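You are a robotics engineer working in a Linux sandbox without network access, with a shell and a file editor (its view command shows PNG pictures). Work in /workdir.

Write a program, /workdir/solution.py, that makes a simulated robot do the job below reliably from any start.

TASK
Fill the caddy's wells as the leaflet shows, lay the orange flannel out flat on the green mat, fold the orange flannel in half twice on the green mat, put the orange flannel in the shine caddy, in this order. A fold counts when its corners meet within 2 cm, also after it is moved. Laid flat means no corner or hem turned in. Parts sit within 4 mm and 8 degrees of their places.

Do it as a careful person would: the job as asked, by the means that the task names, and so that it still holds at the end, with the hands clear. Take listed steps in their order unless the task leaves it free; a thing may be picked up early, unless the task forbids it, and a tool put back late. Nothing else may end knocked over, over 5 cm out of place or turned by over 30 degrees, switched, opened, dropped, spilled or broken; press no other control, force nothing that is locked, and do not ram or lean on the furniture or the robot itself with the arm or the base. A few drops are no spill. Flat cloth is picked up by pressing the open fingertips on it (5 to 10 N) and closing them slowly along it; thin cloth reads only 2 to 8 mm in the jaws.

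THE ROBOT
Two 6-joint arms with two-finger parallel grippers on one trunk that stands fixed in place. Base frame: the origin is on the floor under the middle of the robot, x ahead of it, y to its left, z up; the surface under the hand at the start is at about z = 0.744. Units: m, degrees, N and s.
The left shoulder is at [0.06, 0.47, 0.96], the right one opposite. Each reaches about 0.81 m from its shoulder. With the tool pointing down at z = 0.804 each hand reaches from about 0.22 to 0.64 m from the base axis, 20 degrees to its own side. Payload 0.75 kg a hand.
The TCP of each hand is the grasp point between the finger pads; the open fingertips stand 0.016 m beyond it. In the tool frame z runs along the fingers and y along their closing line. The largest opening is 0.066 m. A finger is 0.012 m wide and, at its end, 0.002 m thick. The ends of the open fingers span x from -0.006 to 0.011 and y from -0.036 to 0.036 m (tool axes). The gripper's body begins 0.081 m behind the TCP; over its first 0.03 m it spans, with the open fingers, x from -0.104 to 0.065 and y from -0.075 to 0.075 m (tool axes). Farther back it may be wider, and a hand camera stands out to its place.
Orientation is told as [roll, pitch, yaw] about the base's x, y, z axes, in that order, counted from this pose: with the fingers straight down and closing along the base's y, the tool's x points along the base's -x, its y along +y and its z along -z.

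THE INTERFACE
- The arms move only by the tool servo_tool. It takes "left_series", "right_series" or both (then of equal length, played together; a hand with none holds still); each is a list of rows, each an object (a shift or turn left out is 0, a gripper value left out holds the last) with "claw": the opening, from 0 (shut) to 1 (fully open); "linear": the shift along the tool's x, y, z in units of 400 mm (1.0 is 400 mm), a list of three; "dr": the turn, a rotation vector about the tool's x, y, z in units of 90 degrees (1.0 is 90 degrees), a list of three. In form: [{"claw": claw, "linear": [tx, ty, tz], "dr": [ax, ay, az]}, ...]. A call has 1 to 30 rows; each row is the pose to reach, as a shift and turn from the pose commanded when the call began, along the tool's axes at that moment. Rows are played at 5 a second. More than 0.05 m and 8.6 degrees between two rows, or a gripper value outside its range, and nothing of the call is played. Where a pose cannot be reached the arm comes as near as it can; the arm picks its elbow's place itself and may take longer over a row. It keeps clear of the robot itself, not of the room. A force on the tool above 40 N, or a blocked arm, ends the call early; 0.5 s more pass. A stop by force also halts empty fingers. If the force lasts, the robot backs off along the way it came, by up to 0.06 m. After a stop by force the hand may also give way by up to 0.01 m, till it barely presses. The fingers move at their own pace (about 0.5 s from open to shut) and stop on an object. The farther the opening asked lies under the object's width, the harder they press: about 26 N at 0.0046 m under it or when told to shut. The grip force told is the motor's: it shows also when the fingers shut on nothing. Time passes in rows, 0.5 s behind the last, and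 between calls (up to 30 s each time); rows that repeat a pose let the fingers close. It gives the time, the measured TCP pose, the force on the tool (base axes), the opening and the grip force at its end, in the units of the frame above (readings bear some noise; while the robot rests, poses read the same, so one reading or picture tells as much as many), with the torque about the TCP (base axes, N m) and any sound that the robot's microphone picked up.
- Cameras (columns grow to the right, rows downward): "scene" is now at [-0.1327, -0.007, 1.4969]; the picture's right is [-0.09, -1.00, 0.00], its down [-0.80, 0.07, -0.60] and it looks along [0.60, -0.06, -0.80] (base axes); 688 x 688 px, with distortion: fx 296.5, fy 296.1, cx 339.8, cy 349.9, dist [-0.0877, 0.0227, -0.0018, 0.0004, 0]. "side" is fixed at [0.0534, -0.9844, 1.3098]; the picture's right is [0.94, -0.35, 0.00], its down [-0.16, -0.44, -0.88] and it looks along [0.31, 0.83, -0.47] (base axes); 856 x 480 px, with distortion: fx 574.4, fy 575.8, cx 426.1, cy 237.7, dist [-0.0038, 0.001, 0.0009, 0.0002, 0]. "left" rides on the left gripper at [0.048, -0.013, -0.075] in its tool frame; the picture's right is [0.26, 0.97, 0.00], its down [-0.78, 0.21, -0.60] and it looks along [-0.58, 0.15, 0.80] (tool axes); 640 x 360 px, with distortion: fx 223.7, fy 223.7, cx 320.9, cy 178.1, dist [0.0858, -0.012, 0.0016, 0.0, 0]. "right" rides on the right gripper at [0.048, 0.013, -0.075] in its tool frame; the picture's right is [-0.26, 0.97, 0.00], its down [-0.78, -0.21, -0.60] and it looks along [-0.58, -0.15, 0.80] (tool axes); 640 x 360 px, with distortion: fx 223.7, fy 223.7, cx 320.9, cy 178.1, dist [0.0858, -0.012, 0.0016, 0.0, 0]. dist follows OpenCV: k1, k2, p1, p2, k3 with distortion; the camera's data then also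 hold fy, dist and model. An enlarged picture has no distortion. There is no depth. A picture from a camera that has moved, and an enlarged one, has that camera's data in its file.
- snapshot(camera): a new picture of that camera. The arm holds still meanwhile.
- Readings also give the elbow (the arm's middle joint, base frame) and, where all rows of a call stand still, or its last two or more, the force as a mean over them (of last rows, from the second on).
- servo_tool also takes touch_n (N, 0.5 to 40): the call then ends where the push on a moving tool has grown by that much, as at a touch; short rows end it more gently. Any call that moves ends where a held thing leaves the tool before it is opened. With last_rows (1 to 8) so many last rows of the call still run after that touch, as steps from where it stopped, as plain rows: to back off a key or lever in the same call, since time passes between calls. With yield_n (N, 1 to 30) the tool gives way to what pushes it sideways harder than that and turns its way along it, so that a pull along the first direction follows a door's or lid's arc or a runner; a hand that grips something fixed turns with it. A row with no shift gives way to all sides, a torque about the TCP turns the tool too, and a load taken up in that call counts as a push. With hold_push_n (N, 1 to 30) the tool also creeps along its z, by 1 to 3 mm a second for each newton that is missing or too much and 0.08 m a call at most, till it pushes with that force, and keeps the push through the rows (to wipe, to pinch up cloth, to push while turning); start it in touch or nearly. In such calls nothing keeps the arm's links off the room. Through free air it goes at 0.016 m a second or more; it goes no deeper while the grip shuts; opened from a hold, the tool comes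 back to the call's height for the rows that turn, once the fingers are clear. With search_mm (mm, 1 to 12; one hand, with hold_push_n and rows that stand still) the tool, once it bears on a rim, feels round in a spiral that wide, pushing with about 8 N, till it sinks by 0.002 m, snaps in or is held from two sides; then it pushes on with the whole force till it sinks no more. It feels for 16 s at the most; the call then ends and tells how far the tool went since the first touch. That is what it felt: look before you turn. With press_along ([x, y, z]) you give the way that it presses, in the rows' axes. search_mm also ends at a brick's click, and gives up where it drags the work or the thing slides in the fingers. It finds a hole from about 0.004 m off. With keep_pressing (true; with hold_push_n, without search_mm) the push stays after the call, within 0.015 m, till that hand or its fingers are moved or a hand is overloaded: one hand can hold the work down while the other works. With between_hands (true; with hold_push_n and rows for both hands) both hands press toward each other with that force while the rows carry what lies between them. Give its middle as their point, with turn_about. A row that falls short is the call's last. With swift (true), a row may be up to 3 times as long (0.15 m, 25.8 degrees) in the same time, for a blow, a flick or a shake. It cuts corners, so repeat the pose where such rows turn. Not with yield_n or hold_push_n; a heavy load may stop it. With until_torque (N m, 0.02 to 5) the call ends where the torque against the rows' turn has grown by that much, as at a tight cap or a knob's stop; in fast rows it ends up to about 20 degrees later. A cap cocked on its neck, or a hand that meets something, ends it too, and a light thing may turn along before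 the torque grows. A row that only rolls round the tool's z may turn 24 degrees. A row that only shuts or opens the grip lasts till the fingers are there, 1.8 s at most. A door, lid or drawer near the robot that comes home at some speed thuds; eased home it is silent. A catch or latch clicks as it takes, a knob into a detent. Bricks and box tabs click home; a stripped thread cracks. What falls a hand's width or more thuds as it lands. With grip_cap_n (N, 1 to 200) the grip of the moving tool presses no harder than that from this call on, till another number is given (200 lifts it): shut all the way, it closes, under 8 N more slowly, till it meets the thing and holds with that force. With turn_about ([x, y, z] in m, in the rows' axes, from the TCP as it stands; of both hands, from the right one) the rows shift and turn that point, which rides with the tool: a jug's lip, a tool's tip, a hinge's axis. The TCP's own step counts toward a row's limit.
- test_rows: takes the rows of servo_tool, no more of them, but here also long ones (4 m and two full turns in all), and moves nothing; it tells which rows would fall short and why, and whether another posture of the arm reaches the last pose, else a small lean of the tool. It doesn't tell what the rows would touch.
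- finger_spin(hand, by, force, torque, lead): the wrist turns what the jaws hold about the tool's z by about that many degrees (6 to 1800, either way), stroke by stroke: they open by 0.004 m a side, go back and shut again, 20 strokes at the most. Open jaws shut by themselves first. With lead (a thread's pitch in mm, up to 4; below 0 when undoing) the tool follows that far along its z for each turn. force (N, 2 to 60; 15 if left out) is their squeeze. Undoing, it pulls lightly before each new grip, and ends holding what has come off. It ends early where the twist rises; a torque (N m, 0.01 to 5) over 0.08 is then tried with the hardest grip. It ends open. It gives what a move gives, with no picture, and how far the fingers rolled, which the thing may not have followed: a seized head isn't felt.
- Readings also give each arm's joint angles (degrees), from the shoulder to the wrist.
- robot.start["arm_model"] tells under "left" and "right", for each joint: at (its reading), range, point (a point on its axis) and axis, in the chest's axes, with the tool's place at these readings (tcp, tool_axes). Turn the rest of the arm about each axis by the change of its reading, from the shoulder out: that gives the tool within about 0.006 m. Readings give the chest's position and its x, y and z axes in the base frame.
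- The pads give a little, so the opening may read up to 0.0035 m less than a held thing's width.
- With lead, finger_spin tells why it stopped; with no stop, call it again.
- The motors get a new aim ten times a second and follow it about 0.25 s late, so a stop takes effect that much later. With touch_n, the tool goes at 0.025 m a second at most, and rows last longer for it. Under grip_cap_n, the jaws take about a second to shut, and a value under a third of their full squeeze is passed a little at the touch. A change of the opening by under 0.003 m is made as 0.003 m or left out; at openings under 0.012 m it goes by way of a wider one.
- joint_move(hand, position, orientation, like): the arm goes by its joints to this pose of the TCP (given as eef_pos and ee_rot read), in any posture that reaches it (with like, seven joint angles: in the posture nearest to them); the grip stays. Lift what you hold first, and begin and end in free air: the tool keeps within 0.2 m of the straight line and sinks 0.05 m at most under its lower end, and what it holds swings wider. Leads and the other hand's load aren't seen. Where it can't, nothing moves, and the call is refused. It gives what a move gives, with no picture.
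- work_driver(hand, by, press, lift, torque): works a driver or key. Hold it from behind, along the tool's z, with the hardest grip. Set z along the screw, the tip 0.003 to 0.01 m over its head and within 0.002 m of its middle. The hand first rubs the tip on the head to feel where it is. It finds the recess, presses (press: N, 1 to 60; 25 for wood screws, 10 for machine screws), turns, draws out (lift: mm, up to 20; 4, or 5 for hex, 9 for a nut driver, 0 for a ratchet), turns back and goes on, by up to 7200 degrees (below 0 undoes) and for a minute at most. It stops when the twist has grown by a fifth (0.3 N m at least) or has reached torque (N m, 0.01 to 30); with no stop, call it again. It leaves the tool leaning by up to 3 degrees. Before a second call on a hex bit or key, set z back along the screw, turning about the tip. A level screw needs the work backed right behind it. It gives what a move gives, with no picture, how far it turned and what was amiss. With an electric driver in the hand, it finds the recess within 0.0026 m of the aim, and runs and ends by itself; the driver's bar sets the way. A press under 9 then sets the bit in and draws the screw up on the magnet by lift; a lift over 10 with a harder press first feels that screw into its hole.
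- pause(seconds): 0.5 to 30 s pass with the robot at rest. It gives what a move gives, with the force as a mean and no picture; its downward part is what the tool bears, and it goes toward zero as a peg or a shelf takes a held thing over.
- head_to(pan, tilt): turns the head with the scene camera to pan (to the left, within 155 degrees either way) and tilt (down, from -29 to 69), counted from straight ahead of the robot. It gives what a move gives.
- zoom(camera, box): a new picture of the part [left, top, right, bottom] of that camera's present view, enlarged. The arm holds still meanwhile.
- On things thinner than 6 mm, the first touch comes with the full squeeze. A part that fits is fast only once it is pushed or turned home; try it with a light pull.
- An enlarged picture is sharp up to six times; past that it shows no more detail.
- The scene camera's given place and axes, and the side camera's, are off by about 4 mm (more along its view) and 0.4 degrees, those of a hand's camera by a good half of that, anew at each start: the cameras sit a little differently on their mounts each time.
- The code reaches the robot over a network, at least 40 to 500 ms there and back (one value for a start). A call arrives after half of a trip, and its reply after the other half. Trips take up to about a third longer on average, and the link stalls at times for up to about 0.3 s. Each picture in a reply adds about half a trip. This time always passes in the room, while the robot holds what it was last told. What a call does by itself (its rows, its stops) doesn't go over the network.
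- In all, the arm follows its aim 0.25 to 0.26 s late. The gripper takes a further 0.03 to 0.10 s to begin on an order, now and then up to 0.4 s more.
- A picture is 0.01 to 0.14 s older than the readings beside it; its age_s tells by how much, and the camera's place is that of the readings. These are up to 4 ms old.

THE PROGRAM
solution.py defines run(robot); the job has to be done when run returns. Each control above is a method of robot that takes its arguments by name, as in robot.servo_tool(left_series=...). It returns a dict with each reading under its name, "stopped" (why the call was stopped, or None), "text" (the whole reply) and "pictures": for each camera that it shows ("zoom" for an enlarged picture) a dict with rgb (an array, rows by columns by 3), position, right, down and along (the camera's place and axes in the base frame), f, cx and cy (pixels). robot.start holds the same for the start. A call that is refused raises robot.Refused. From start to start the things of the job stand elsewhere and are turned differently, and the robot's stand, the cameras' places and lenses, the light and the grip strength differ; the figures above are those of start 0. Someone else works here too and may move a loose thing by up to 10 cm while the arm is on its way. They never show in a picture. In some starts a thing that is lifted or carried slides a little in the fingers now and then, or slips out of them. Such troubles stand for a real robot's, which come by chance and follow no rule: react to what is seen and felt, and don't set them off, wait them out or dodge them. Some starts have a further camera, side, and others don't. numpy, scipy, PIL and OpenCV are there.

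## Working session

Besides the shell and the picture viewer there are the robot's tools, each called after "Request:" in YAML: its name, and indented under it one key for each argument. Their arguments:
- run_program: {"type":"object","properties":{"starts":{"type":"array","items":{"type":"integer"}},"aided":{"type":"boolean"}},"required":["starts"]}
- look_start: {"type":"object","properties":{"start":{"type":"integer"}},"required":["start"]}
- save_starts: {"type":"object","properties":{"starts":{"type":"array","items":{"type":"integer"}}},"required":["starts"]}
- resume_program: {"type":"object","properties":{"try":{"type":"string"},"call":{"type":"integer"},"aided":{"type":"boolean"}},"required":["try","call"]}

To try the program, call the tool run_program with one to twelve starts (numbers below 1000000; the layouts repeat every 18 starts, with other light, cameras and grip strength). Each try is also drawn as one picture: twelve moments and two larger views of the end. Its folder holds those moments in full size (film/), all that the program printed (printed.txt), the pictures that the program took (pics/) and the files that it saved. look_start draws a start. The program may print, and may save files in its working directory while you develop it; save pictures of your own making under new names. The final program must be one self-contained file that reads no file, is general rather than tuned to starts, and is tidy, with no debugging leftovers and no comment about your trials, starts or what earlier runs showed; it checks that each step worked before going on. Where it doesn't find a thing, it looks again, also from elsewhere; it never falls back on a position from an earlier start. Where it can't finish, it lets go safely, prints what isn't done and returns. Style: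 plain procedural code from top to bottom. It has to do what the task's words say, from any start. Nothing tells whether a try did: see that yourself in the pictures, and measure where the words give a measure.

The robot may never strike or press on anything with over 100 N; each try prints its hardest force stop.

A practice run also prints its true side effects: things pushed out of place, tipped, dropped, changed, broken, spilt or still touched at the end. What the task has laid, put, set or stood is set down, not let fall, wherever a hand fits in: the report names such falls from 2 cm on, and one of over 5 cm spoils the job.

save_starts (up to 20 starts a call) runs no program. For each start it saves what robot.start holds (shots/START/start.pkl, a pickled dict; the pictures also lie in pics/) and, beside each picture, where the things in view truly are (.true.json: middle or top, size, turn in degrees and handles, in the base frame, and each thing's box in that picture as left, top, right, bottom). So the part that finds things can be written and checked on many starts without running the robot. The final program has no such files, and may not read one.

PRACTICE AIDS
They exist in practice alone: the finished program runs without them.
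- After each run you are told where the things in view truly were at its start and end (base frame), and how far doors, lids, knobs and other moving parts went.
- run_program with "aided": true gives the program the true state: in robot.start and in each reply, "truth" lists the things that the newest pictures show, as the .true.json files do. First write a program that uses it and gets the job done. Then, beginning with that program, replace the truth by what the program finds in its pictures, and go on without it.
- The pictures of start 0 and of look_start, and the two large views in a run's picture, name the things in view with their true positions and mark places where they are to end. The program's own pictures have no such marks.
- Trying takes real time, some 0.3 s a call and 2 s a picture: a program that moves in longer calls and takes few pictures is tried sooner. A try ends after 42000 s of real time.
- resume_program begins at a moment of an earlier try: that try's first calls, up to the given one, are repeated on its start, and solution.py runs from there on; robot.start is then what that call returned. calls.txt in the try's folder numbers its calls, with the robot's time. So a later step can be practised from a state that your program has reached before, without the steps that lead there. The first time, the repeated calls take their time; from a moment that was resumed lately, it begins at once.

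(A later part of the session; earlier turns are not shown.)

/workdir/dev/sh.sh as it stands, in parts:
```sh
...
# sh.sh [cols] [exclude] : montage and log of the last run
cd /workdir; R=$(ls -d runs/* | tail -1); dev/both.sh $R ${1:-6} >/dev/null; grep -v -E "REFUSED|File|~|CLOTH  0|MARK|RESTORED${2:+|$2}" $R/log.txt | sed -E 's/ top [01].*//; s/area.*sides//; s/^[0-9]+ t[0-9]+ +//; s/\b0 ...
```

```bash
cd /workdir && cat dev/30_parts.py
```

```text
# ---------------------------------------------------------------- seeing the parts

# Colours as weights of log red, green and blue, and the range of their sum, taken relative to the bench.
RED, WOOD, GREY = ((1, -1, 0), 0.4, 3.0), ((1, 0, -1), 0.25, 1.15), ((1, 0, -1), -0.4, 0.2)
BLACK, PALE, WARM = ((1, 1, 1), -9.0, -1.0), ((1, 1, 1), -0.3, 9.0), ((1, 0, -1), 0.3, 2.0)
GREEN = ((-1, 1, 0), 0.1, 3.0)
# The parts in the order of the leaflet and of the wells, in metres from their feet. "profile" gives heights and radii,
# "rims" the heights of sharp edges, "top" the colour on top and "bands" that of the side at some heights. "grip" is the
# height of the fingertips on a standing part. A fallen one is taken at its "waist", and its axis slopes by "droop".
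PARTS = [
    {"name": "wax tin", "radius": 0.028, "height": 0.027, "grip": 0.010, "waist": 0.02, "droop": 0.0,
     "profile": ([0.0, 0.0175, 0.018, 0.0262], [0.027, 0.027, 0.028, 0.028]), "rims": [0.0, 0.018, 0.0262],
     "top": WARM, "bands": [(0.022, RED)]},
    {"name": "dauber", "radius": 0.014, "height": 0.078, "grip": 0.016, "waist": 0.022, "droop": 0.1,
     "profile": ([0.001, 0.0165, 0.017, 0.027, 0.033, 0.048, 0.07, 0.078],
                 [0.0135, 0.0123, 0.014, 0.014, 0.007, 0.0065, 0.009, 0.005]), "rims": [0.001, 0.017, 0.027, 0.078],
     "top": WOOD, "bands": [(0.009, BLACK), (0.055, WOOD)]},
    {"name": "cream jar", "radius": 0.022, "height": 0.048, "grip": 0.018, "waist": 0.026, "droop": 0.0,
     "profile": ([0.001, 0.033, 0.036, 0.0473], [0.022, 0.022, 0.021, 0.021]), "rims": [0.001, 0.033, 0.036, 0.0473],
     "top": GREY, "bands": [(0.042, BLACK), (0.006, PALE)]},
    {"name": "edge dye bottle", "radius": 0.0165, "height": 0.075, "grip": 0.020, "waist": 0.04, "droop": 0.0,
     "profile": ([0.001, 0.003, 0.057, 0.061, 0.0615, 0.0745], [0.016, 0.0165, 0.0165, 0.0145, 0.0116, 0.0116]),
     "rims": [0.001, 0.0745], "top": GREY, "bands": [(0.068, BLACK)]}]
LYING = [heading(angle) for angle in np.radians(np.arange(0, 360, 12))]


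def girth(part, z):
    return np.interp(z, *part["profile"], left=0.0, right=0.0)


def outline_marks(part, eye):
    """Points on the edges that a part shows to an eye in its own xz plane, and the way that these edges run."""
    points, tangents = [], []
    for z in part["rims"]:
        circle, normals = ring(girth(part, z), round(1300 * girth(part, z)))
        points += list(circle + z * UP)
        tangents += list(np.cross(normals, UP))
    for z in np.arange(0.003, part["height"] - 0.002, 0.004):
        slope = (girth(part, z + 0.0002) - girth(part, z - 0.0002)) / 0.0004
        cosine = (girth(part, z) + slope * (eye[2] - z)) / eye[0]
        for angle in (math.acos(cosine), -math.acos(cosine)) if abs(cosine) < 1 else ():
            points.append(girth(part, z) * heading(angle) + z * UP)
            tangents.append(unit(slope * heading(angle) + UP))
    points, tangents = np.array(points), np.array(tangents)
    sight = (eye - points) / np.linalg.norm(eye - points, axis=1, keepdims=True)
    x, y, z = np.moveaxis(points + np.arange(0.001, 0.1, 0.001)[:, None, None] * sight, -1, 0)
    hidden = np.any(np.hypot(x, y) < girth(part, z) - 1e-4, 0)
    return points[~hidden], tangents[~hidden]


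def edge_field(view, blur):
    """For each pixel, the doubled direction of its colour edge, of unit length where that edge is distinct."""
    if ("edges", blur) not in view:
        across, down = (cv2.Sobel(log_colours(view, blur), -1, *order) / 8 for order in ((1, 0), (0, 1)))
        view["edges", blur] = (np.stack([(across ** 2 - down ** 2).sum(-1), 2 * (across * down).sum(-1)], -1)
                               / ((across ** 2 + down ** 2).sum(-1, keepdims=True) + (0.05 / blur) ** 2))
    return view["edges", blur]


def foot_of(part, place, axis):
    """The foot of a part that stands at a place, or lies there with its middle."""
    return place + (1 - axis[2]) * ((part["radius"] + 0.022 * part["droop"]) * UP - part["height"] / 2 * axis)


def coloured(view, points, colour):
    """For each row of points, the share of them that a picture shows in this colour."""
    weights, low, high = colour
    values = (np.log(sample(view["rgb"], project(view, points)) + 6.0) - state["bench"]) @ weights
    return np.mean((values > low) & (values < high), 1)


def match_part(view, part, feet, axis, cell):
    """How well a picture agrees with a part whose foot is at each of some points that lie near together."""
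    if axis[2]:
        bands = [(ring(0.6 * girth(part, part["height"] - 0.003), 8)[0] + (part["height"] - 0.003) * UP, part["top"])]
    else:
        bands = [(ring(girth(part, z), 16)[0][[-2, -1, 0, 1, 2]] + z * UP, colour) for z, colour in part["bands"]]
        axis = unit(axis - part["droop"] * UP)
    eyes = view["position"] - feet
    toward = eyes - np.outer(eyes @ axis, axis)
    spans = np.linalg.norm(toward, axis=1, keepdims=True)
    frames = np.stack([toward / spans, np.cross(axis, toward / spans), 0 * toward + axis], 1)
    points, tangents = outline_marks(part, np.array([spans.mean(), 0.0, eyes.mean(0) @ axis]))
    marks = feet[:, None] + points @ frames
    pixels = project(view, marks)
    along = (project(view, marks + 0.001 * tangents @ frames) - pixels) @ [1, 1j]
    field = edge_field(view, max(1, round(0.4 * cell * view["f"] / np.linalg.norm(eyes.mean(0)))))
    agree = -(sample(field, pixels) @ [1, -1j] * (along / (np.abs(along) + 1e-9)) ** 2).real
    shown = (sample(free_of_fingers(view), pixels) * (marks[..., 0] > hidden_before(view, marks[..., 2]))
             * ((marks - view["position"]) @ view["along"] > 0.02) * (marks[..., 2] > surface_at(feet)[:, 2:] - 0.005))
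    tinted = np.prod([np.minimum(0.4 + coloured(view, feet[:, None] + band @ frames, colour), 1)
                      for band, colour in bands], 0)
    return (agree * shown).sum(1) / np.maximum(shown.sum(1), 0.6 * len(points)) * tinted


def around(place, reach, cell):
    return level_grid(place - reach, place + reach + cell / 2, cell, place[2]).reshape(-1, 3)


def fanned(axis, degrees):
    return [axis] if axis[2] else [turn(UP * math.radians(angle)) @ axis for angle in degrees]


def spot_part(view, part, places, axes=(UP,)):
    """The best match for a part near one of these places and along one of these axes: its score, place and axis."""
    tiles = np.floor((places - places.min(0))[:, :2] / 0.1) @ [1, 100]
    matches = []
    for axis in axes:
        for tile in np.unique(tiles):
            scores = match_part(view, part, foot_of(part, places[tiles == tile], axis), axis, 0.003)
            matches.append((scores.max(), places[tiles == tile][scores.argmax()], axis))
    _, place, rough = max(matches, key=lambda match: match[0])
    near, matches = around(place, 0.003, 0.0005), []
    for axis in fanned(rough, range(-8, 9, 2)):
        scores = match_part(view, part, foot_of(part, near, axis), axis, 0.0005)
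        matches.append((scores.max(), np.average(near, 0, np.maximum(scores - 0.9 * scores.max(), 1e-9)), axis))
    return max(matches, key=lambda match: match[0])


def bench_views():
    """Pictures of the bench, each with the places that it shows: from the scene camera, then from the hands'."""
    middle = state["mat"][1]
    for low, high in (((0.19, -0.1), (0.66, middle + 0.57)), ((0.19, middle - 0.52), (0.66, -0.08))):
        view = scene_zoom(corners_of(np.r_[np.add(low, high) / 2, 0], np.subtract(high, low) / 2, BENCH_Z + 0.03))
        yield view, surface_at(level_grid(low, high, 0.003, 0.0).reshape(-1, 3))
    for x, y in [(x, y) for x in (0.27, 0.46) for y in middle + np.arange(0.45, -0.4, -0.2)]:
        hand = "left" if y > 0 else "right"
        facing = -SIDE[hand] * math.pi / 3
        park([other(hand)])
        approach({hand: carrying(hand, np.array([x, y, 0.9]) - 0.04 * heading(facing), facing)}, 0.0)
        view = hand_view(hand)
        state["bench"] = bench_seen(view)
        yield view, surface_at(around(np.array([x, y, 0.0]), 0.105, 0.003))


def find_part(number):
    """A part's place and axis, and the things that the fingers must keep off: x, y, radius and top of each."""
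    wide = scene_view()
    state["bench"] = bench_seen(wide)
    things = [np.r_[point[:2], 0.0, WALL_Z] for point in from_frame(state["caddy"], box_outline(
        wide, state["caddy"], CADDY_HALF - 0.003, lambda side: WALL_Z, 25)[0]) if surface_at(point)[2] < DECK_Z]
    things += [np.r_[well_place(k)[:2], PARTS[k]["radius"], TRAY_Z + PARTS[k]["height"]] for k in state["filled"]]
    heap = map_flannel(wide, BENCH_LOW, BENCH_HIGH, 0.003)
    if heap is not None:
        things += [np.r_[point[:2], 0.0, BENCH_Z + 0.025] for point in heap["grid"][heap["mask"]][::20]]
    for count, (view, places) in enumerate(bench_views()):
        if count == 0:
            others = [(part, spot_part(view, part, places)) for k, part in enumerate(PARTS)
                      if k != number and k not in state["filled"]]
            things += [np.r_[place[:2], part["radius"], place[2] + part["height"]]
                       for part, (score, place, _) in others if score > 0.44]
        for axes, least in (([UP], 0.47), (LYING, 0.52)):
            doubted = state["doubted"].setdefault((number, count, len(axes)), [])
            shunned = np.reshape(doubted + state["out of reach"], (-1, 3))
            fresh = np.all(np.linalg.norm(places[:, None] - shunned, axis=2) > 0.02, 1)
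            score, place, axis = spot_part(view, PARTS[number], places[fresh], axes)
            log("SEEN", PARTS[number]["name"], count, "%.2f" % score, place, axis, thing(PARTS[number]["name"])["centre"], thing(PARTS[number]["name"])["tilt"])
            if score > least:
                if score < least + 0.13:
                    doubted.append(place)
                return place, axis, things
    raise Trouble(f"the {PARTS[number]['name']} was not found")


def close_look(hand, part, place, axis):
    """The place and axis of a part under a hand, as the hand's camera sees it, or None if it isn't there."""
    view = hand_view(hand)
    state["bench"] = bench_seen(view)
    score, place, axis = spot_part(view, part, around(place, 0.016, 0.002), fanned(axis, (-12, 0, 12)))
    log("CLOSE", hand, part["name"], "%.2f" % score, place, axis, thing(part["name"])["centre"])
    return (place, axis) if score > 0.56 else None


def held_foot(view, part, foot):
    """The foot of an upright part in the fingers, in tool axes, with any slide or shift that the hand's camera shows."""
    position, axes = view["tool"]
    place = position + axes @ (foot + [0.0, -0.0011, 0.0])
    slides = place - np.outer(np.arange(-0.003, 0.025, 0.001), UP)
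    scores = match_part(view, part, slides, UP, 0.003)
    if scores.max() > max(0.3, scores[:7].max() + 0.1):
        place = slides[scores.argmax()]
    near = around(place, 0.003, 0.00025)
    fits = match_part(view, part, near, UP, 0.0005) - 0.03 * (np.linalg.norm(near - place, axis=1) / 0.001) ** 2
    log("HELD", "%.3f %.2f %.2f" % (0.001 * scores.argmax() - 0.003, scores.max(), fits.max()), np.round(1000 * (near[fits.argmax()] - place) @ axes, 1), opening(view["hand"]))
    return (near[fits.argmax()] - position) @ axes


def well_place(number):
    return from_frame(state["caddy"], np.r_[WELLS[number], TRAY_Z])


def well_seen(view, number, foot):
    """Where a well is, from the arc of its rim that a hand's camera sees past the part held over it, or None."""
    place, free = well_place(number), free_of_fingers(view)
    body = [ring(radius + 0.0005, 16)[0] + z * UP for z, radius in zip(*PARTS[number]["profile"])]
    covered = project(view, view["tool"][0] + view["tool"][1] @ foot + np.concatenate(body))
    cv2.fillConvexPoly(free, cv2.convexHull(np.int32(covered)), 0)
    circle, normals = ring(WELL_RADII[number], 90)
    for reach in (12, 6, 3):
        good, pixels, across = find_edges(view, at_height(place, DECK_Z) + circle, normals, reach, well_to_wood, free)
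        fit = least_squares(lambda x: np.r_[edge_misses(view, at_height(x, DECK_Z) + circle[good], pixels, across),
                                            (x - well_place(number)[:2]) / 0.003],
                            place[:2], loss="soft_l1", x_scale=0.002)
        place = at_height(fit.x, TRAY_Z)
    log("WELL", 1000 * (place - well_place(number)), np.sum(np.abs(fit.fun[:-2]) < 1.0))
    return place if np.sum(np.abs(fit.fun[:-2]) < 1.0) >= 12 else None


def leaning_top(views, number):
    """The top of a part that leans in its well, as some pictures show it, or None."""
    part, well, matches = PARTS[number], well_place(number), []
    feet = np.concatenate([around(well + z * UP, 0.004, 0.002) for z in (0.002, 0.005, 0.008, 0.011)])
    if coloured(views[0], [well + 0.007 * UP + ring(0.3 * WELL_RADII[number], 12)[0]], GREEN)[0] > 0.5:
        return None
    for axis in (unit(UP + slope * way) for slope in np.arange(0.1, 0.9, 0.06) for way in LYING):
        scores = np.mean([match_part(view, part, feet, axis, 0.002) for view in views], 0)
        matches.append((scores.max(), feet[scores.argmax()] + part["height"] * axis))
    score, top = max(matches, key=lambda match: match[0])
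    log("LEANING %.2f" % score, top - well, thing(part["name"])["tilt"])
    return top if score > 0.45 - 0.1 * (len(views) - 1) else None


def look_at_wells():
    """Finds the caddy and notes which wells hold their parts. The hands must be out of the way. Gives the picture."""
    view = find_caddy([k for k in range(4) if k not in state["filled"]])
    matches = [spot_part(view, part, around(well_place(k), 0.006, 0.002)) for k, part in enumerate(PARTS)]
    state["filled"] = [k for k, (score, place, _) in enumerate(matches)
                       if score > 0.42 and np.linalg.norm(place - well_place(k)) < 0.006]
    log("WELLS", state["filled"], [("%.2f" % m[0], np.round(1000 * (m[1] - well_place(k))[:2])) for k, m in enumerate(matches)])
    return view


# ---------------------------------------------------------------- filling the wells

CLEAR_Z = BENCH_Z + 0.1  # over the tallest part
PITCHES = np.radians([0, -8, 8, -16, 16, 24, 32])


def open_width(part):
    return min(2 * part["radius"] + 0.018, FULL_OPENING)


def holds(hand):
    return opening(hand) > 0.008


def hand_room(pose, width, things):
    """How far the hand, open this wide, stays from things: upright cylinders, each as x, y, radius and top."""
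    x, y, radius, top = np.transpose(things)
    points = np.stack([np.c_[x, y, np.maximum(top - drop, BENCH_Z)] for drop in (0.0, 0.02, 0.04)])
    along, across, deep = np.moveaxis((points - pose[0]) @ pose[1], -1, 0)
    rise = TIP - deep
    front, back = (np.where(rise < start, 0.008 + 0.3 * rise, size) for start, size in ((0.09, 0.13), (0.07, 0.07)))
    room = np.hypot(np.maximum(np.maximum(-along - front, along - back), 0),
                    np.maximum(np.abs(across) - np.minimum(width / 2 + 0.004 + 0.55 * rise, 0.08), 0)) - radius
    return room.min(initial=0.015, where=rise > -0.005)


def best_grip(hand, part, place, things, pitches):
    """The tool axes and pitch that leave the fingers round a standing part most room, the wrist turned little."""
    natural, tips, width = bearing(outward(hand, place)), place + part["grip"] * UP, open_width(part)
    options = sorted((0.002 * abs(roll) + 0.012 * abs(pitch)
                      - hand_room(tips_at(tips, pitched(natural + roll, pitch)), width, things), natural + roll, pitch)
                     for roll in np.radians(np.arange(-120, 121, 10)) for pitch in pitches)
    for _, facing, pitch in options:
        if is_free(hand, *tips_at(tips, pitched(facing, pitch)), width):
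            return pitched(facing, pitch), pitch
    return None, None


def over(hand, point, axes):
    """The pose with the fingertips at a point, drawn toward the shoulder if the arm can't reach that."""
    position = tips_at(point, axes)[0]
    for _ in range(20):
        if not within_reach(hand, position, axes):
            position = position - 0.004 * outward(hand, position)
    return position, axes


def withdraw(hand, part):
    """Opens the jaws and lifts the hand over all parts."""
    set_jaws({hand: open_width(part)}, 2)
    move(hand, *over(hand, at_height(held_point(hand), CLEAR_Z), state["goal"][hand][1]), step=0.015)
    reset_aim(hand)


def grip_point(part, place, axis, axes):
    if axis[2]:
        return place + part["grip"] * UP
    return foot_of(part, place, axis) + part["waist"] * axis + 0.007 * axes[:, 2]


def pick(hand, part, place, axis, axes):
    """Grips a part, guided by the hand's camera. Gives its foot in the tool's axes, or None with the hand up."""
    set_jaws({hand: open_width(part)})
    approach({hand: over(hand, at_height(grip_point(part, place, axis, axes), CLEAR_Z), axes)}, 0.0)
    top = place[2] + (part["height"] if axis[2] else 2 * part["radius"]) + 0.012
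    for _ in range(2):
        seen = close_look(hand, part, place, axis)
        if seen is None:
            break
        axes = turn(UP * (1 - axis[2]) * (bearing(seen[1]) - bearing(axis))) @ axes
        place, axis = seen
        if move(hand, *tips_at(at_height(grip_point(part, place, axis, axes), top), axes), step=0.015)["stopped"]:
            break
    else:
        settle([hand], 0.0015, 2)
        if not move(hand, *tips_at(grip_point(part, place, axis, axes), axes), step=0.01)["stopped"]:
            settle([hand], 0.001, 2)
            set_jaws({hand: 0.0}, 2)
            show(hand, "gripped")
            if abs(opening(hand) + 0.0015 - 2 * part["radius"]) < 0.005:
                position, axes = hand_pose(hand)
                return (foot_of(part, place, axis) - position) @ axes * [1, 0, 1]
    withdraw(hand, part)
    return None


def carry(hand, foot, points, axes, step=0.018):
    """Takes a held part's foot through points. False if the part is lost."""
    for point in points:
        if holds(hand):
            move(hand, *over(hand, point + axes @ (FINGERTIP - foot), axes), step=step)
    return holds(hand)


def set_off(hand, foot, end, axes, things):
    """Carries a held part toward an end, low while the way is clear, and lifts it. Gives that end at this height."""
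    first = state["goal"][hand]
    start = first[0] + first[1] @ foot
    length = np.linalg.norm((end - start)[:2])
    x, y, radius, top = np.transpose(things)
    along, across, _ = to_frame(np.r_[start[:2], bearing(end - start)], np.c_[x, y, top]).T
    near = (along > 0) & (along < length + 0.06) & (np.abs(across) < radius + 0.06)
    height = top.max(initial=MAT_Z, where=near) + 0.025
    share = max((along - radius - 0.085).min(initial=length, where=near), 0.0) / (length + 0.001)
    low = at_height(start + share * (end - start), max(start[2], MAT_Z + 0.018))
    carry(hand, foot, [at_height(start, low[2])], first[1])
    carry(hand, foot, [low, at_height(low, height)], blend(hand, first, (end, axes), share, False)[1])
    return at_height(end, height)


def stand_on_mat(hand, part, foot, spot, axes, things):
    """Carries a held part to a spot, lowers it till it bears and lets go. False if it was lost on the way."""
    held = carry(hand, foot, [set_off(hand, foot, spot, axes, things), spot + 0.022 * UP], axes)
    if held:
        play({hand: [state["aim"][hand]] * 9}, **push_down([hand], 3.0))
        show(hand, "stood")
        held = holds(hand)
    withdraw(hand, part)
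    return held


def stand_up(part, place, axis, spot, things):
    """Takes a fallen part with the fingers slanting toward its foot, tips it upright and stands it at a spot."""
    options = []
    for slant, skew, hand in itertools.product(np.radians([-35, -25, -12, 0, 15]), (0, 0.15, -0.15, 0.3, -0.3), HANDS):
        axes = pitched(bearing(axis) + skew, slant)
        pose = tips_at(grip_point(part, place, axis, axes), axes)
        if is_free(hand, *pose, open_width(part)):
            options.append((slant + abs(skew) - 60 * min(hand_room(pose, open_width(part), things), 0.004),
                            slant, skew, hand))
    if not options:
        state["out of reach"].append(place)
        return
    _, slant, skew, hand = min(options)
    axes = pitched(bearing(axis) + skew, slant)
    log("STAND UP", hand, slant, skew)
    park([other(hand)])
    foot = pick(hand, part, place, axis, axes)
    if foot is not None:
        carry(hand, foot, [at_height(foot_of(part, place, axis), CLEAR_Z)], axes)
        for pitch, facing in itertools.product(slant + np.radians(np.arange(90, 0, -4)), (1.9, 2.2, 1.6, 2.5)):
            axes = pitched(-SIDE[hand] * facing, pitch)
            if is_free(hand, spot + part["radius"] * math.cos(pitch - slant) * UP - axes @ foot, axes):
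                break
        log("TIPPED", math.degrees(pitch - slant), facing)
        carry(hand, foot, [at_height(spot, CLEAR_Z)], axes)
        stand_on_mat(hand, part, foot, spot + part["radius"] * math.cos(pitch - slant) * UP, axes, things)


def insert(number, foot, axes, things):
    """Carries the part in the right hand over the tray to its well and sinks it in. False if it didn't go in."""
    def foot_now():
        position, frame = hand_pose("right")
        return position + frame @ foot

    part, behind = PARTS[number], 0.075 * heading(state["caddy"][2])
    entry = set_off("right", foot, from_frame(state["caddy"], [WELLS[0, 0], CADDY_HALF[1], 0.0]) + behind, axes, things)
    lookout_point = at_height(well_place(number) - 0.008 * level(axes[:, 0]), DECK_Z + 0.045)
    if not carry("right", foot, [entry, lookout_point + behind, lookout_point], axes):
        return False
    view = hand_view("right")
    foot = held_foot(view, part, foot)
    well = well_seen(view, number, foot)
    if well is None or not carry("right", foot, [at_height(well, DECK_Z + 0.005)], axes, 0.012):
        return False
    settle(["right"], (0.0007, 0.0007, 0.0025), 12)
    show("right", "over well")
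    carry("right", foot, [at_height(well, DECK_Z - 0.0045)], axes, 0.002)
    show("right", "tried %.4f" % (DECK_Z - foot_now()[2]))
    deepest = min(part["grip"] - 0.004, DECK_Z - TRAY_Z - 0.001)  # the fingertips must stay out of the well
    if foot_now()[2] < DECK_Z - 0.004 and state["readings"]["right_wrist_force"][2] < 9.0:
        carry("right", foot, [at_height(well, DECK_Z - deepest)], axes, 0.003)
    elif holds("right") and deepest > 0.01:
        play({"right": [state["aim"]["right"]] * 3}, search_mm=4, **push_down(["right"], 6.0))
        take_stock("right")
    show("right", "seated %.4f" % (DECK_Z - foot_now()[2]))
    return foot_now()[2] < DECK_Z - 0.65 * deepest and np.linalg.norm((foot_now() - well)[:2]) < 0.007


def straighten(number, view):
    """Brings the top of a part that leans in its well over that well, between loose jaws. False if none leans there."""
    part, well, top = PARTS[number], well_place(number), leaning_top([view], number)
    if top is None:
        return False
    end, natural = well + max(part["height"] - 0.016, 0.015) * UP, bearing(outward("right", well))
    options = [pitched(bearing(top - well) + side * angle, pitch) for angle in np.radians([90, 70, 110, 50])
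               for pitch in PITCHES for side in (1, -1) if abs(wrapped(bearing(top - well) + side * angle - natural)) < 2.1]
    axes = next((axes for axes in options if all(is_free("right", *tips_at(point, axes)) for point in (top, end))), None)
    if axes is None:
        return False
    set_jaws({"right": open_width(part)})
    approach({"right": over("right", at_height(top, CLEAR_Z + 0.01), axes)}, 0.0)
    top = leaning_top([view, hand_view("right")], number)
    if top is not None:
        start = at_height(top + 0.008 * unit(well - top), max(top[2] - 0.016, end[2]))
        follow({"right": [tips_at(start + height * UP, axes) for height in (0.025, 0.0)]}, step=0.008)
        set_jaws({"right": 2 * girth(part, part["height"] - 0.008) + 0.003}, 3)
        if not move("right", *tips_at(end, axes), step=0.003)["stopped"]:
            settle(["right"], 0.001, 3)
            set_jaws({"right": 0.0}, 3)
    withdraw("right", part)
    return True


def free_spot(things):
    """A place on the mat or beside it where both hands reach, as far as need be from other things."""
    x, y, radius, _ = np.transpose(things)
    spots = [np.array([max(0.32, state["mat"][0] - 0.14) + ahead, -0.015 + aside, 0.0])
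             for ahead in (0.0, 0.05, 0.1) for aside in (0.0, 0.02, -0.03)]
    return surface_at(max(spots, key=lambda spot: (np.hypot(x - spot[0], y - spot[1]) - radius).min(initial=0.05)))


def hand_over(part, place, spot, things):
    """The nearer hand stands a part at a spot. False if it did not get there."""
    hand = nearer_first(place)[0]
    axes, pitch = best_grip(hand, part, place, things, PITCHES)
    spot_axes = None if axes is None else best_grip(hand, part, spot, things, [pitch])[0]
    if spot_axes is None:
        state["out of reach"].append(place)
        return False
    park([other(hand)])
    foot = pick(hand, part, place, UP, axes)
    return foot is not None and stand_on_mat(hand, part, foot, spot, spot_axes, things)


def fill_well(number):
    """One try at a well: the left hand stands the part on the mat, where the right hand takes it."""
    part = PARTS[number]
    place, axis, things = find_part(number)
    spot = free_spot(things)
    if not axis[2]:
        stand_up(part, place, axis, spot, things)
        return
    well_axes, pitch = best_grip("right", part, well_place(number), things, PITCHES)
    spot_axes = None if well_axes is None else best_grip("right", part, spot, things, [pitch])[0]
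    if spot_axes is None:
        raise Trouble(f"the well of the {part['name']} is out of reach")
    log("WELL GRIP", pitch, math.degrees(attitude(well_axes)[0]))
    axes = best_grip("right", part, place, things, [pitch])[0]
    if axes is None:
        if not hand_over(part, place, spot, things):
            return
        place, axes = spot, spot_axes
    park(["left"])
    foot = pick("right", part, place, UP, axes)
    if foot is None:
        return
    if not insert(number, foot, well_axes, things) and holds("right"):
        carry("right", foot, [at_height(held_point("right"), CLEAR_Z + 0.02)], well_axes)
        reset_aim("right")
        stand_on_mat("right", part, foot, spot, spot_axes, things)
    else:
        withdraw("right", part)


def fill_wells():
    """Fills the wells in the leaflet's order, looking at all of them after each try."""
    state["filled"], state["doubted"], state["out of reach"] = [], {}, []
    for _ in range(24):
        park(HANDS)
        view = look_at_wells()
        empty = [number for number in range(4) if number not in state["filled"]]
        mark("wells%d" % _)
        if not empty:
            return
        if not straighten(empty[0], view):
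            fill_well(empty[0])
    raise Trouble("the wells could not all be filled")
```

```bash
cd /workdir && ls runs/119_start1 runs/119_start11 | head -30; cat dev/dbg.py; cat runs/119_start1/printed.txt | head -5
```

```text
runs/119_start1:
calls.txt
film
film.png
log.pkl
log.txt
marks.pkl
pics
printed.txt
solution.py

runs/119_start11:
calls.txt
film
film.png
log.pkl
log.txt
marks.pkl
pics
printed.txt
solution.py


import pickle, time, copy, base64, zlib
CALLS = []
VIEWS = []
MARKS = {}
BASE = [0]
_command = command
def command(name, **arguments):
    try:
        reply = _command(name, **arguments)
    except state["robot"].Refused as e:
        log("REFUSED", name, str(e)[:200]); raise
    if reply.get("truth"):
        state.setdefault("truth", {}).update({t["name"]: t for t in reply["truth"]})
    CALLS.append((name, arguments, {k: v for k, v in reply.items() if k not in ("pictures",)}))
    if reply.get("stopped"): log("STOPPED", name, str(reply["stopped"])[:150])
    for m in re.findall(r"\w+ hand out of reach.*", reply.get("text", "")): log("SHORT", m[:5], m[55:160])
    return reply
def _keep(f):
    def g(*a, **k):
        v = f(*a, **k); VIEWS.append((len(CALLS), dict({k: x for k, x in v.items() if k != "rgb"}, truth=dict(state.get("truth", {}))))); return v
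    return g
hand_view, scene_zoom, scene_view = _keep(hand_view), _keep(scene_zoom), _keep(scene_view)
def log(*a):
    with np.printoptions(precision=4, suppress=True, linewidth=250), open("log.txt", "a") as f:
        print(BASE[0] + len(CALLS), "t%.0f" % state["readings"]["clock"], *a, file=f)
def thing(name):
    return state.get("truth", {}).get(name) or [t for t in state["robot"].start["truth"] if t["name"] == name][0]
def show(hand, tag=""):
    p, R = hand_pose(hand); g, G = state["goal"][hand]; r = state["readings"]
    log(tag, hand, p, "miss", np.round((p - g) * 1000, 1), np.round(np.degrees(turn_between(G, R)), 1), "F", r[hand + "_wrist_force"], "w", r[hand + "_grip_width"], r[hand + "_finger_force"])
def _plain():
    s = {k: v for k, v in state.items() if k not in ("robot", "lens", "readings")}
    s["lens"] = dict({k: v for k, v in state["lens"].items() if k not in ("rgb", "colours")}, shape=state["lens"]["rgb"].shape)
    s["readings"] = {k: v for k, v in state["readings"].items() if k not in ("pictures", "text", "truth")}
    return copy.deepcopy(s)
def mark(name):
    MARKS[name] = (BASE[0] + len(CALLS), _plain()); log("MARK", name); dump()
def restore(robot):
    ms = pickle.loads(zlib.decompress(base64.b64decode(SAVED)))
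    n, s = min(ms if isinstance(ms, list) else [ms], key=lambda m: abs(m[1]["readings"]["clock"] - robot.start["clock"]) + np.abs(np.subtract(m[1]["readings"]["left_eef_pos"], robot.start["left_eef_pos"])).sum() * 1000)
    BASE[0] = n; state["push"] = {h: 0.0 for h in HANDS}; state["astray"] = set(); state.update(s); state["robot"] = robot
    state["lens"]["rgb"] = np.zeros(state["lens"]["shape"], np.uint8)
    log("RESTORED", robot.start.get("clock"))
def dump():
    pickle.dump((CALLS, VIEWS, _plain()), open("log.pkl", "wb")); pickle.dump(MARKS, open("marks.pkl", "wb"))
def guarded(f):
    def run(robot):
        try:
            f(robot)
        except Exception:
            import traceback
            log(traceback.format_exc()); print(traceback.format_exc().splitlines()[-1][-80:])
        dump()
    return run
def prepare(robot):
    begin(robot)
    key = tuple(round(float(v), 2) for v in (state["lens"]["f"], state["lens"]["cx"]))
    known = [v for k, v in pickle.loads(zlib.decompress(base64.b64decode(CACHE))).items() if k[-2:] == key]
    park(HANDS)
    if known:
        state.update(known[0])
        for hand in HANDS: state["goal"][hand] = hand_pose(hand)
        log("cached calibration")
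    else:
        survey()
        for hand in HANDS:
            calibrate(hand); park([hand])
        mark("calibrated")
def cloth(tag=""):
    t = thing("orange flannel"); c = np.array(t["own_corners"])
    log("CLOTH", tag, t["lies_open"], t["own_corners"], "top", t["top_z"], "sides", np.linalg.norm(c - np.roll(c, 1, 0), axis=1))
    return c + np.r_[state["mat"][:2] - thing("green mat")["top"][:2], 0]
def cloth_now():
    return np.array(thing("orange flannel")["own_corners"])
def look(tag, centre=None, r=0.22):
    m = state["mat"] if centre is None else centre
    scene_zoom(corners_of([m[0], m[1], 0], (r, r), MAT_Z if centre is None else centre[2]))
    return cloth(tag)
STYLE = {"rounds": 12, "tries": 1, "jaws": 0.05, "grip": 0.075, "bias": 0.004}
PEEK = set()
def pairs(c): return np.round(1000 * np.sort([np.linalg.norm(a - b) for i, a in enumerate(c) for b in c[:i]]))
def seen(tag):
    f = look_at_flannel(); VIEWS[-1][1]["tag"] = tag
    c = cloth("%s A %.3f S %s G %s N %.0f %s" % (tag, f["area"] / FLANNEL ** 2, np.round(f["sides"] * 1000), np.round(f["gaps"] * 1000), 1000 * near_hem(f, state["mat"][2])[2], state["why"]))
    mark(tag + "." * sum(k.rstrip(".") == tag for k in MARKS))
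    if "fold" in tag or "carried" in tag or "missed" in tag: log("PAIRS", pairs(c))
    return f, c
def peek(hands, tag):
    for hand in hands:
        if tag in ("push", "shut", "up", "laid", "opened", "swept"):
            r = state["readings"]; g = state["goal"][hand]
            log("  ", tag, hand, tips_of(hand), "miss", np.round((hand_pose(hand)[0] - g[0]) * 1000, 1), "lean %.0f" % math.degrees(math.acos(min(-g[1][2, 2], 1))), "Fz", r[hand + "_wrist_force"][2], "w", r[hand + "_grip_width"], r[hand + "_finger_force"])
        if tag in PEEK and tag not in ("hang", "laid", "opened"): hand_view(hand, None if tag == "top" else (140, 30, 500, 270)); VIEWS[-1][1]["tag"] = "s " + tag + " " + hand
    if tag in ("down", "opened") and "both" in PEEK:
        state["lens"] = state["lens"]; scene_zoom(corners_of([0.38, 0, 0], (0.01, 0.01), MAT_Z)); cloth(tag)
    if tag in PEEK and tag in ("hang", "laid", "opened"):
        m = np.mean([tips_of(h) for h in hands], 0); m[2] = (m[2] + MAT_Z) / 2
        scene_zoom(corners_of([m[0], m[1], 0], (0.2 if tag == "hang" else 0.12,) * 2, m[2])); VIEWS[-1][1]["tag"] = "look " + tag; cloth(tag)
def snap(hand, tag):
    hand_view(hand, (140, 30, 500, 270)); VIEWS[-1][1]["tag"] = "s " + tag
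    c = cloth_now(); log("SNAP %-8s" % tag, "w %.0f" % (1000 * opening(hand)), "tips", np.round(1000 * (tips_of(hand) - np.r_[state["mat"][:2] - thing("green mat")["top"][:2], MAT_Z])), *[np.round(1000 * (p - [0, 0, MAT_Z])).astype(int) for p in c], pairs(c)[-1])
```

```bash
cd /workdir && for s in 1 3 5 7 9 12 16 20 26 35; do echo "== $s"; grep -E "NOT|TROUBLE|MEETS|Traceback|Error|MARK look (first_fold|stow)" runs/119_start$s/log.txt | sed -E 's/^([0-9]+) t[0-9]+ /\1 /; s/ +/ /g; s/MARK look //; s/\.//g' | cut -c1-90 | tr '\n' ';' | cut -c1-1600; echo; done
```

```text
== 1
399 first_fold;440 MEETS 0 [68 67 66 70 69 68] gap 4;440 MEETS 3 [62 62 62 70 70 69] gap 1;533 MEETS 1 [89 68 69 65 64 76] gap 1;1141 first_fold;1184 MEETS 0 [64 63 62 63 63 63] gap 2;1184 MEETS 3 [67 66 65 62 63 63] gap 1;1276 MEETS 1 [66 66 66 69 69 71] gap 1;1297 stow;1297 MEETS 1 [71 73 74 74 72 73] gap 5;

== 3
317 first_fold;348 MEETS 0 [72 71 71 70 70 69] gap 4;348 MEETS 3 [62 62 61 69 70 70] gap 0;441 MEETS 1 [66 67 66 83 80 81] gap 3;441 NOT corners_meet;458 MEETS 1 [66 67 67 82 79 81] gap 3;458 NOT corners_meet;473 MEETS 1 [64 66 66 81 78 80] gap 2;473 NOT corners_meet;599 first_fold;630 MEETS 0 [67 67 66 67 66 66] gap 4;630 MEETS 3 [63 63 63 66 66 66] gap 3;724 MEETS 1 [68 73 76 72 69 69] gap 11;745 stow;745 MEETS 1 [75 78 81 77 74 73] gap 18;745 NOT is_stowed;765 stow;765 MEETS 1 [75 78 81 75 73 73] gap 15;

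== 5
332 first_fold;363 MEETS 0 [72 74 74 70 69 69] gap 3;363 MEETS 3 [61 62 62 63 65 67] gap 1;454 MEETS 1 [71 72 72 66 66 67] gap 8;639 first_fold;670 MEETS 0 [73 72 71 73 72 71] gap 5;670 MEETS 3 [61 61 61 69 71 72] gap 2;763 MEETS 1 [70 72 73 68 66 64] gap 8;783 stow;783 MEETS 1 [73 74 74 74 71 68] gap 9;

== 7
343 first_fold;374 MEETS 0 [70 70 68 65 66 67] gap 2;374 MEETS 3 [66 68 70 72 70 68] gap 7;417 NOT is_quartered;457 NOT is_quartered;950 first_fold;950 NOT is_doubled;1233 first_fold;1264 MEETS 0 [70 70 71 71 71 70] gap 6;1264 MEETS 3 [62 61 61 66 68 68] gap 4;1357 MEETS 1 [68 72 72 71 70 67] gap 2;1378 stow;1378 MEETS 1 [64 69 71 68 70 66] gap 9;

== 9
594 first_fold;625 MEETS 0 [69 69 68 71 67 64] gap 13;625 MEETS 3 [67 67 66 68 71 69] gap 6;725 MEETS 1 [72 73 71 76 74 72] gap 5;1243 first_fold;1273 MEETS 0 [63 63 61 73 70 67] gap 3;1273 MEETS 3 [62 62 61 64 66 66] gap 3;1376 MEETS 1 [71 73 75 69 69 70] gap 6;1397 stow;1397 MEETS 0 [69 71 72 74 73 74] gap 12;

== 12
504 first_fold;534 MEETS 0 [70 69 69 69 69 68] gap 5;534 MEETS 3 [62 62 60 68 69 69] gap 1;627 MEETS 1 [68 68 68 65 64 65] gap 3;757 first_fold;789 MEETS 0 [71 70 70 71 71 70] gap 5;789 MEETS 3 [62 61 60 68 70 70] gap 1;883 MEETS 1 [68 68 68 74 71 68] gap 13;904 stow;904 MEETS 1 [65 66 67 71 70 68] gap 11;

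== 16
474 first_fold;505 MEETS 0 [74 74 72 69 67 68] gap 4;505 MEETS 3 [61 61 61 71 73 74] gap 4;600 MEETS 1 [68 68 67 71 70 71] gap 6;748 first_fold;779 MEETS 0 [70 69 67 68 67 68] gap 0;779 MEETS 3 [62 62 61 65 67 68] gap 0;876 MEETS 1 [68 68 68 67 66 68] gap 1;896 stow;896 MEETS 1 [67 67 67 65 62 60] gap 5;

== 20
332 first_fold;362 MEETS 0 [68 68 68 67 67 68] gap 1;362 MEETS 3 [62 62 63 70 69 70] gap 2;452 MEETS 1 [70 73 75 63 63 65] gap 2;690 first_fold;721 MEETS 0 [69 68 66 71 71 70] gap 4;721 MEETS 3 [63 62 62 69 69 70] gap 3;812 MEETS 1 [67 68 66 61 62 66] gap 2;833 stow;833 MEETS 1 [64 64 63 60 58 62] gap 1;

== 26
325 first_fold;354 MEETS 0 [76 76 75 68 68 68] gap 3;354 MEETS 3 [62 62 62 68 70 71] gap 3;450 MEETS 1 [68 70 70 65 65 68] gap 2;644 first_fold;674 MEETS 0 [72 72 71 70 69 69] gap 3;674 MEETS 3 [62 62 61 69 70 71] gap 0;765 MEETS 1 [72 76 79 60 65 66] gap 1;786 stow;786 MEETS 1 [70 73 75 65 66 62] gap 13;

== 35
382 first_fold;425 MEETS 0 [70 70 70 73 73 71] gap 4;425 MEETS 3 [61 60 60 65 68 69] gap 2;526 MEETS 1 [68 68 67 63 62 65] gap 6;863 first_fold;894 MEETS 0 [74 74 72 66 67 67] gap 0;894 MEETS 3 [62 62 64 69 70 71] gap 5;988 MEETS 1 [74 76 77 61 61 64] gap 4;1009 stow;1009 NOT is_stowed;1029 stow;1029 MEETS 0 [70 73 78 58 58 63] gap 9;
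```

```bash
cd /workdir && cut -c1-200 runs/119_start11/log.txt | head -50; echo ......; cut -c1-220 runs/119_start14/log.txt | head -52
```

```text
3 t7 cached calibration
5 t7 WELLS [] [('0.36', array([-3.,  1.])), ('0.28', array([-9.,  5.])), ('0.12', array([-9.,  7.])), ('0.17', array([-4.,  3.]))]
5 t7 MARK wells0
7 t7 SEEN wax tin 0 0.84 [0.3021 0.3235 0.74  ] [0. 0. 1.] [0.306, 0.321, 0.753] 0
7 t7 WELL GRIP 0.0 42.53340822489157
10 t13 CLOSE left wax tin 0.92 [0.3009 0.3233 0.74  ] [0. 0. 1.] [0.306, 0.321, 0.753]
12 t15 CLOSE left wax tin 0.87 [0.3013 0.3235 0.74  ] [0. 0. 1.] [0.306, 0.321, 0.753]
19 t23 gripped left [0.3018 0.3223 0.7657] miss [-2.1  0.3 -0.3] [0.1 0.4 0.7] F [1.7, -1.6, 4.6] w 0.0544 30.0
25 t34 stood left [ 0.3211 -0.0148  0.7695] miss [  0.7   1.  -22.2] [-0.3  0.2 -0.1] F [-1.8, 6.8, 6.3] w 0.0542 29.3
32 t49 CLOSE right wax tin 0.93 [ 0.3217 -0.0132  0.744 ] [0. 0. 1.] [0.326, -0.016, 0.757]
34 t50 CLOSE right wax tin 0.90 [ 0.3218 -0.0131  0.744 ] [0. 0. 1.] [0.326, -0.016, 0.757]
38 t55 gripped right [ 0.3237 -0.0105  0.7694] miss [ 0.5  0.  -0.6] [-0.1 -0.3  0.5] F [-0.4, -1.0, 3.9] w 0.0542 29.7
45 t63 HELD 0.000 0.86 0.77 [ 0.2 -0.2  0. ] 0.0542
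45 t63 WELL [-0.3544  0.735   0.    ] 46
51 t68 over well right [ 0.329  -0.2203  0.7899] miss [0.2 0.4 0.5] [-0.   0.1  0.2] F [5.7, 5.0, -4.6] w 0.0542 30.6
52 t70 tried 0.0038 right [ 0.328  -0.2222  0.7806] miss [-0.7 -1.6  0.7] [-0.3  0.   0.3] F [-0.4, -2.1, 7.5] w 0.0542 30.2
52 t70 seated 0.0038 right [ 0.328  -0.2222  0.7806] miss [-0.7 -1.6  0.7] [-0.3  0.   0.3] F [-0.4, -2.1, 7.5] w 0.0542 30.2
60 t82 stood right [ 0.3215 -0.014   0.7695] miss [ -0.2  -1.8 -21.9] [-0.2 -0.3  0.3] F [0.3, -0.5, 7.3] w 0.0542 30.2
66 t91 WELLS [] [('0.33', array([-3.,  2.])), ('0.28', array([-9.,  6.])), ('0.12', array([-9.,  6.])), ('0.15', array([-4.,  3.]))]
66 t91 MARK wells1
68 t91 SEEN wax tin 0 0.87 [ 0.3209 -0.0178  0.744 ] [0. 0. 1.] [0.325, -0.02, 0.757] 0
68 t91 WELL GRIP 0.0 42.52934446050949
71 t99 CLOSE right wax tin 0.94 [ 0.3212 -0.0169  0.744 ] [0. 0. 1.] [0.325, -0.02, 0.757]
73 t100 CLOSE right wax tin 0.89 [ 0.3209 -0.0171  0.744 ] [0. 0. 1.] [0.325, -0.02, 0.757]
79 t107 gripped right [ 0.3219 -0.0163  0.7678] miss [-0.5 -1.7 -2.2] [-0.3  0.2  0.3] F [3.3, 7.8, 0.6] w 0.0541 30.2
86 t115 HELD 0.004 0.82 0.74 [ 0.9 -0.2 -0. ] 0.0541
86 t115 WELL [-0.3877  0.5103  0.    ] 44
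92 t120 over well right [ 0.3278 -0.2218  0.7874] miss [ 0.4  0.3 -0.3] [-0.1 -0.1 -0. ] F [6.2, 5.3, -5.6] w 0.0541 29.6
93 t122 tried 0.0023 right [ 0.3266 -0.2233  0.7805] miss [-0.8 -1.3  2.2] [-0.1 -0.1 -0.1] F [-3.2, -3.1, 10.3] w 0.0541 30.4
93 t122 seated 0.0023 right [ 0.3266 -0.2233  0.7805] miss [-0.8 -1.3  2.2] [-0.1 -0.1 -0.1] F [-3.2, -3.1, 10.3] w 0.0541 30.4
101 t134 stood right [ 0.3197 -0.0148  0.7685] miss [ -0.9  -0.8 -21.3] [0.1 0.  0.1] F [0.2, -2.0, 5.9] w 0.0541 29.7
107 t143 WELLS [] [('0.33', array([-3.,  2.])), ('0.28', array([-9.,  5.])), ('0.11', array([-9.,  7.])), ('0.16', array([-4.,  3.]))]
107 t143 MARK wells2
109 t143 SEEN wax tin 0 0.87 [ 0.3207 -0.0169  0.744 ] [0. 0. 1.] [0.325, -0.019, 0.757] 0
109 t143 WELL GRIP 0.0 42.53065597929656
112 t151 CLOSE right wax tin 0.94 [ 0.321  -0.0161  0.744 ] [0. 0. 1.] [0.325, -0.019, 0.757]
114 t152 CLOSE right wax tin 0.89 [ 0.3206 -0.0162  0.744 ] [0. 0. 1.] [0.325, -0.019, 0.757]
121 t159 gripped right [ 0.3214 -0.0137  0.7678] miss [-0.7 -0.  -2.2] [0.4 0.3 0.1] F [7.0, 11.1, 0.8] w 0.0541 30.3
128 t167 HELD -0.001 0.87 0.77 [ 0.1 -0.5 -0. ] 0.0541
128 t167 WELL [-0.4151  0.4449  0.    ] 44
131 t170 over well right [ 0.3278 -0.2212  0.79  ] miss [0.1 0.1 2.2] [ 0.1 -0.2  0.2] F [6.5, 3.7, -5.3] w 0.0541 30.2
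132 t172 tried 0.0023 right [ 0.3268 -0.222   0.7805] miss [-0.9 -0.7  2.2] [-0.3  0.   0.2] F [-1.9, -3.1, 11.2] w 0.0541 30.0
132 t172 seated 0.0023 right [ 0.3268 -0.222   0.7805] miss [-0.9 -0.7  2.2] [-0.3  0.   0.2] F [-1.9, -3.1, 11.2] w 0.0541 30.0
140 t184 stood right [ 0.3218 -0.0146  0.7679] miss [  0.5  -1.9 -21.9] [-0.1 -0.2  0.2] F [-0.8, -1.0, 8.0] w 0.0541 29.7
146 t193 WELLS [] [('0.33', array([-3.,  2.])), ('0.29', array([-9.,  6.])), ('0.13', array([-9.,  7.])), ('0.16', array([-4.,  3.]))]
146 t193 MARK wells3
148 t193 SEEN wax tin 0 0.87 [ 0.3215 -0.0177  0.744 ] [0. 0. 1.] [0.325, -0.02, 0.757] 0
148 t193 WELL GRIP 0.0 42.531285271945116
151 t200 CLOSE right wax tin 0.94 [ 0.3215 -0.0169  0.744 ] [0. 0. 1.] [0.325, -0.02, 0.757]
153 t202 CLOSE right wax tin 0.89 [ 0.3215 -0.0171  0.744 ] [0. 0. 1.] [0.325, -0.02, 0.757]
......
3 t8 cached calibration
5 t8 WELLS [] [('0.19', array([-6.,  3.])), ('0.18', array([-6.,  4.])), ('0.15', array([-9.,  9.])), ('0.09', array([-1.,  2.]))]
5 t8 MARK wells0
7 t8 SEEN wax tin 0 0.71 [0.232  0.5551 0.74  ] [0. 0. 1.] [0.238, 0.553, 0.753] 0
7 t8 WELL GRIP -0.13962634015954636 20.503536769273754
10 t13 CLOSE left wax tin 0.92 [0.2369 0.5553 0.74  ] [0. 0. 1.] [0.238, 0.553, 0.753]
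12 t15 CLOSE left wax tin 0.93 [0.2365 0.5551 0.74  ] [0. 0. 1.] [0.238, 0.553, 0.753]
19 t23 gripped left [0.2442 0.5559 0.7635] miss [ 0.5 -0.1 -1.1] [-0.1 -0.   0.3] F [5.3, 0.7, 3.7] w 0.0544 33.0
26 t38 stood left [ 0.3164 -0.0205  0.7664] miss [  1.6   0.3 -23.1] [ 0.2 -0.4  0.2] F [-4.4, 10.6, 8.6] w 0.0544 32.8
33 t54 CLOSE right wax tin 0.95 [ 0.3247 -0.0147  0.744 ] [0. 0. 1.] [0.328, -0.017, 0.757]
35 t55 CLOSE right wax tin 0.93 [ 0.3249 -0.0143  0.744 ] [0. 0. 1.] [0.328, -0.017, 0.757]
40 t61 gripped right [ 0.3273 -0.0094  0.7685] miss [-0.2  0.3 -1. ] [0.1 0.2 0.2] F [-0.1, 0.7, 5.1] w 0.0538 32.9
47 t69 HELD 0.000 0.80 0.86 [-0.6  0.1 -0.1] 0.0538
47 t69 WELL [ 0.5461 -0.3857  0.    ] 27
49 t71 over well right [ 0.2313 -0.1733  0.7884] miss [ 0.1  0.2 -0.1] [-0.   0.2  0.4] F [-3.7, -4.9, 1.7] w 0.0538 33.2
50 t73 tried 0.0052 right [ 0.2312 -0.1736  0.7783] miss [ 0.  -0.1 -0.7] [ 0.2 -0.1  0.5] F [0.4, -0.3, 2.0] w 0.0538 33.0
51 t74 seated 0.0061 right [ 0.231  -0.1734  0.7774] miss [-0.2  0.1 -0.1] [ 0.1 -0.1  0.5] F [2.1, 0.0, 5.6] w 0.0538 32.9
57 t84 WELLS [0] [('0.48', array([-0.,  2.])), ('0.18', array([-6.,  4.])), ('0.13', array([-9.,  8.])), ('0.09', array([-2.,  2.]))]
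57 t84 MARK wells1
59 t84 SEEN dauber 0 0.58 [0.22   0.3174 0.74  ] [0. 0. 1.] [0.225, 0.315, 0.779] 0
59 t84 WELL GRIP 0.4188790204786391 134.23180553963724
62 t90 CLOSE left dauber 0.69 [0.2234 0.3175 0.74  ] [0. 0. 1.] [0.225, 0.315, 0.779]
64 t91 CLOSE left dauber 0.67 [0.2229 0.3172 0.74  ] [0. 0. 1.] [0.225, 0.315, 0.779]
71 t100 gripped left [0.2296 0.3192 0.7726] miss [1.7 0.5 1.2] [-0.2 -0.5 -0. ] F [3.0, -0.1, -0.5] w 0.0264 32.5
77 t111 stood left [ 0.329  -0.0207  0.7772] miss [  3.6  -0.9 -21.3] [-0.8 -0.7  0.2] F [2.1, -1.8, 3.4] w 0.0264 32.8
84 t125 CLOSE right dauber 0.75 [ 0.3251 -0.0126  0.744 ] [0. 0. 1.] [0.329, -0.015, 0.783]
86 t126 CLOSE right dauber 0.73 [ 0.325  -0.0127  0.744 ] [0. 0. 1.] [0.329, -0.015, 0.783]
91 t132 gripped right [ 0.3249 -0.0154  0.7762] miss [1.7 0.6 0.3] [-0.2 -0.1 -0.2] F [-3.2, -5.9, 2.2] w 0.0264 32.7
98 t142 HELD -0.002 0.47 0.52 [-1.3 -0.7  0.6] 0.0264
98 t142 WELL [-1.3209  2.1483  0.    ] 90
100 t144 over well right [ 0.2265 -0.241   0.7965] miss [-0.2 -0.4  0.3] [-0.1  0.  -0.4] F [5.0, 4.0, -5.6] w 0.0264 33.0
101 t146 tried 0.0006 right [ 0.2261 -0.2418  0.7906] miss [-0.6 -1.2  3.9] [-0.   0.4 -0.4] F [-1.8, -2.6, 21.9] w 0.0264 33.3
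102 t158 STOPPED servo_tool stopped in row 3 (right hand): it sank and bears again, or is held from two sides; the commanded pose is now the measured one
102 t158 seated 0.0130 right [ 0.2267 -0.2407  0.7776] miss [0. 0. 0.] [0. 0. 0.] F [-1.3, -0.9, 1.5] w 0.0264 32.3
108 t169 WELLS [1] [('0.38', array([-0.,  1.])), ('0.55', array([1., 1.])), ('0.14', array([-9.,  9.])), ('0.08', array([-1.,  1.]))]
108 t169 MARK wells2
108 t169 LEANING 0.75 [-0.0121  0.0043  0.0331] 0
110 t169 SEEN wax tin 0 0.33 [0.5748 0.0016 0.74  ] [0. 0. 1.] [0.225, -0.183, 0.759] 0
110 t169 SEEN wax tin 0 0.41 [0.401  0.4084 0.74  ] [-0.5299  0.848   0.    ] [0.225, -0.183, 0.759] 0
111 t169 SEEN wax tin 1 0.37 [ 0.211  -0.1781  0.759 ] [0. 0. 1.] [0.225, -0.183, 0.759] 0
111 t169 SEEN wax tin 1 0.43 [ 0.2114 -0.1688  0.759 ] [ 0.9945 -0.1045  0.    ] [0.225, -0.183, 0.759] 0
113 t195 SEEN wax tin 2 0.26 [0.3455 0.5177 0.74  ] [0. 0. 1.] [0.225, -0.183, 0.759] 0
113 t195 SEEN wax tin 2 0.26 [0.3373 0.5216 0.74  ] [ 0.4384 -0.8988  0.    ] [0.225, -0.183, 0.759] 0
115 t199 SEEN wax tin 3 0.21 [0.2896 0.385  0.74  ] [0. 0. 1.] [0.225, -0.183, 0.759] 0
115 t199 SEEN wax tin 3 0.13 [0.282  0.4006 0.74  ] [-0.9781  0.2079  0.    ] [0.225, -0.183, 0.759] 0
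117 t202 SEEN wax tin 4 0.08 [0.1962 0.0979 0.744 ] [0. 0. 1.] [0.225, -0.183, 0.759] 0
117 t202 SEEN wax tin 4 0.10 [0.2564 0.0734 0.744 ] [ 0.9397 -0.342   0.    ] [0.225, -0.183, 0.759] 0
120 t212 SEEN wax tin 5 0.38 [ 0.2903 -0.1739  0.746 ] [0. 0. 1.] [0.225, -0.183, 0.759] 0
120 t212 SEEN wax tin 5 0.25 [ 0.3174 -0.1373  0.74  ] [-0.1045 -0.9945  0.    ] [0.225, -0.183, 0.759] 0
122 t216 SEEN wax tin 6 0.37 [ 0.2219 -0.2983  0.759 ] [0. 0. 1.] [0.225, -0.183, 0.759] 0
122 t216 SEEN wax tin 6 0.32 [ 0.3679 -0.369   0.746 ] [-0.0349 -0.9994  0.    ] [0.225, -0.183, 0.759] 0
125 t226 SEEN wax tin 7 0.52 [0.4492 0.5115 0.74  ] [0. 0. 1.] [0.225, -0.183, 0.759] 0
```

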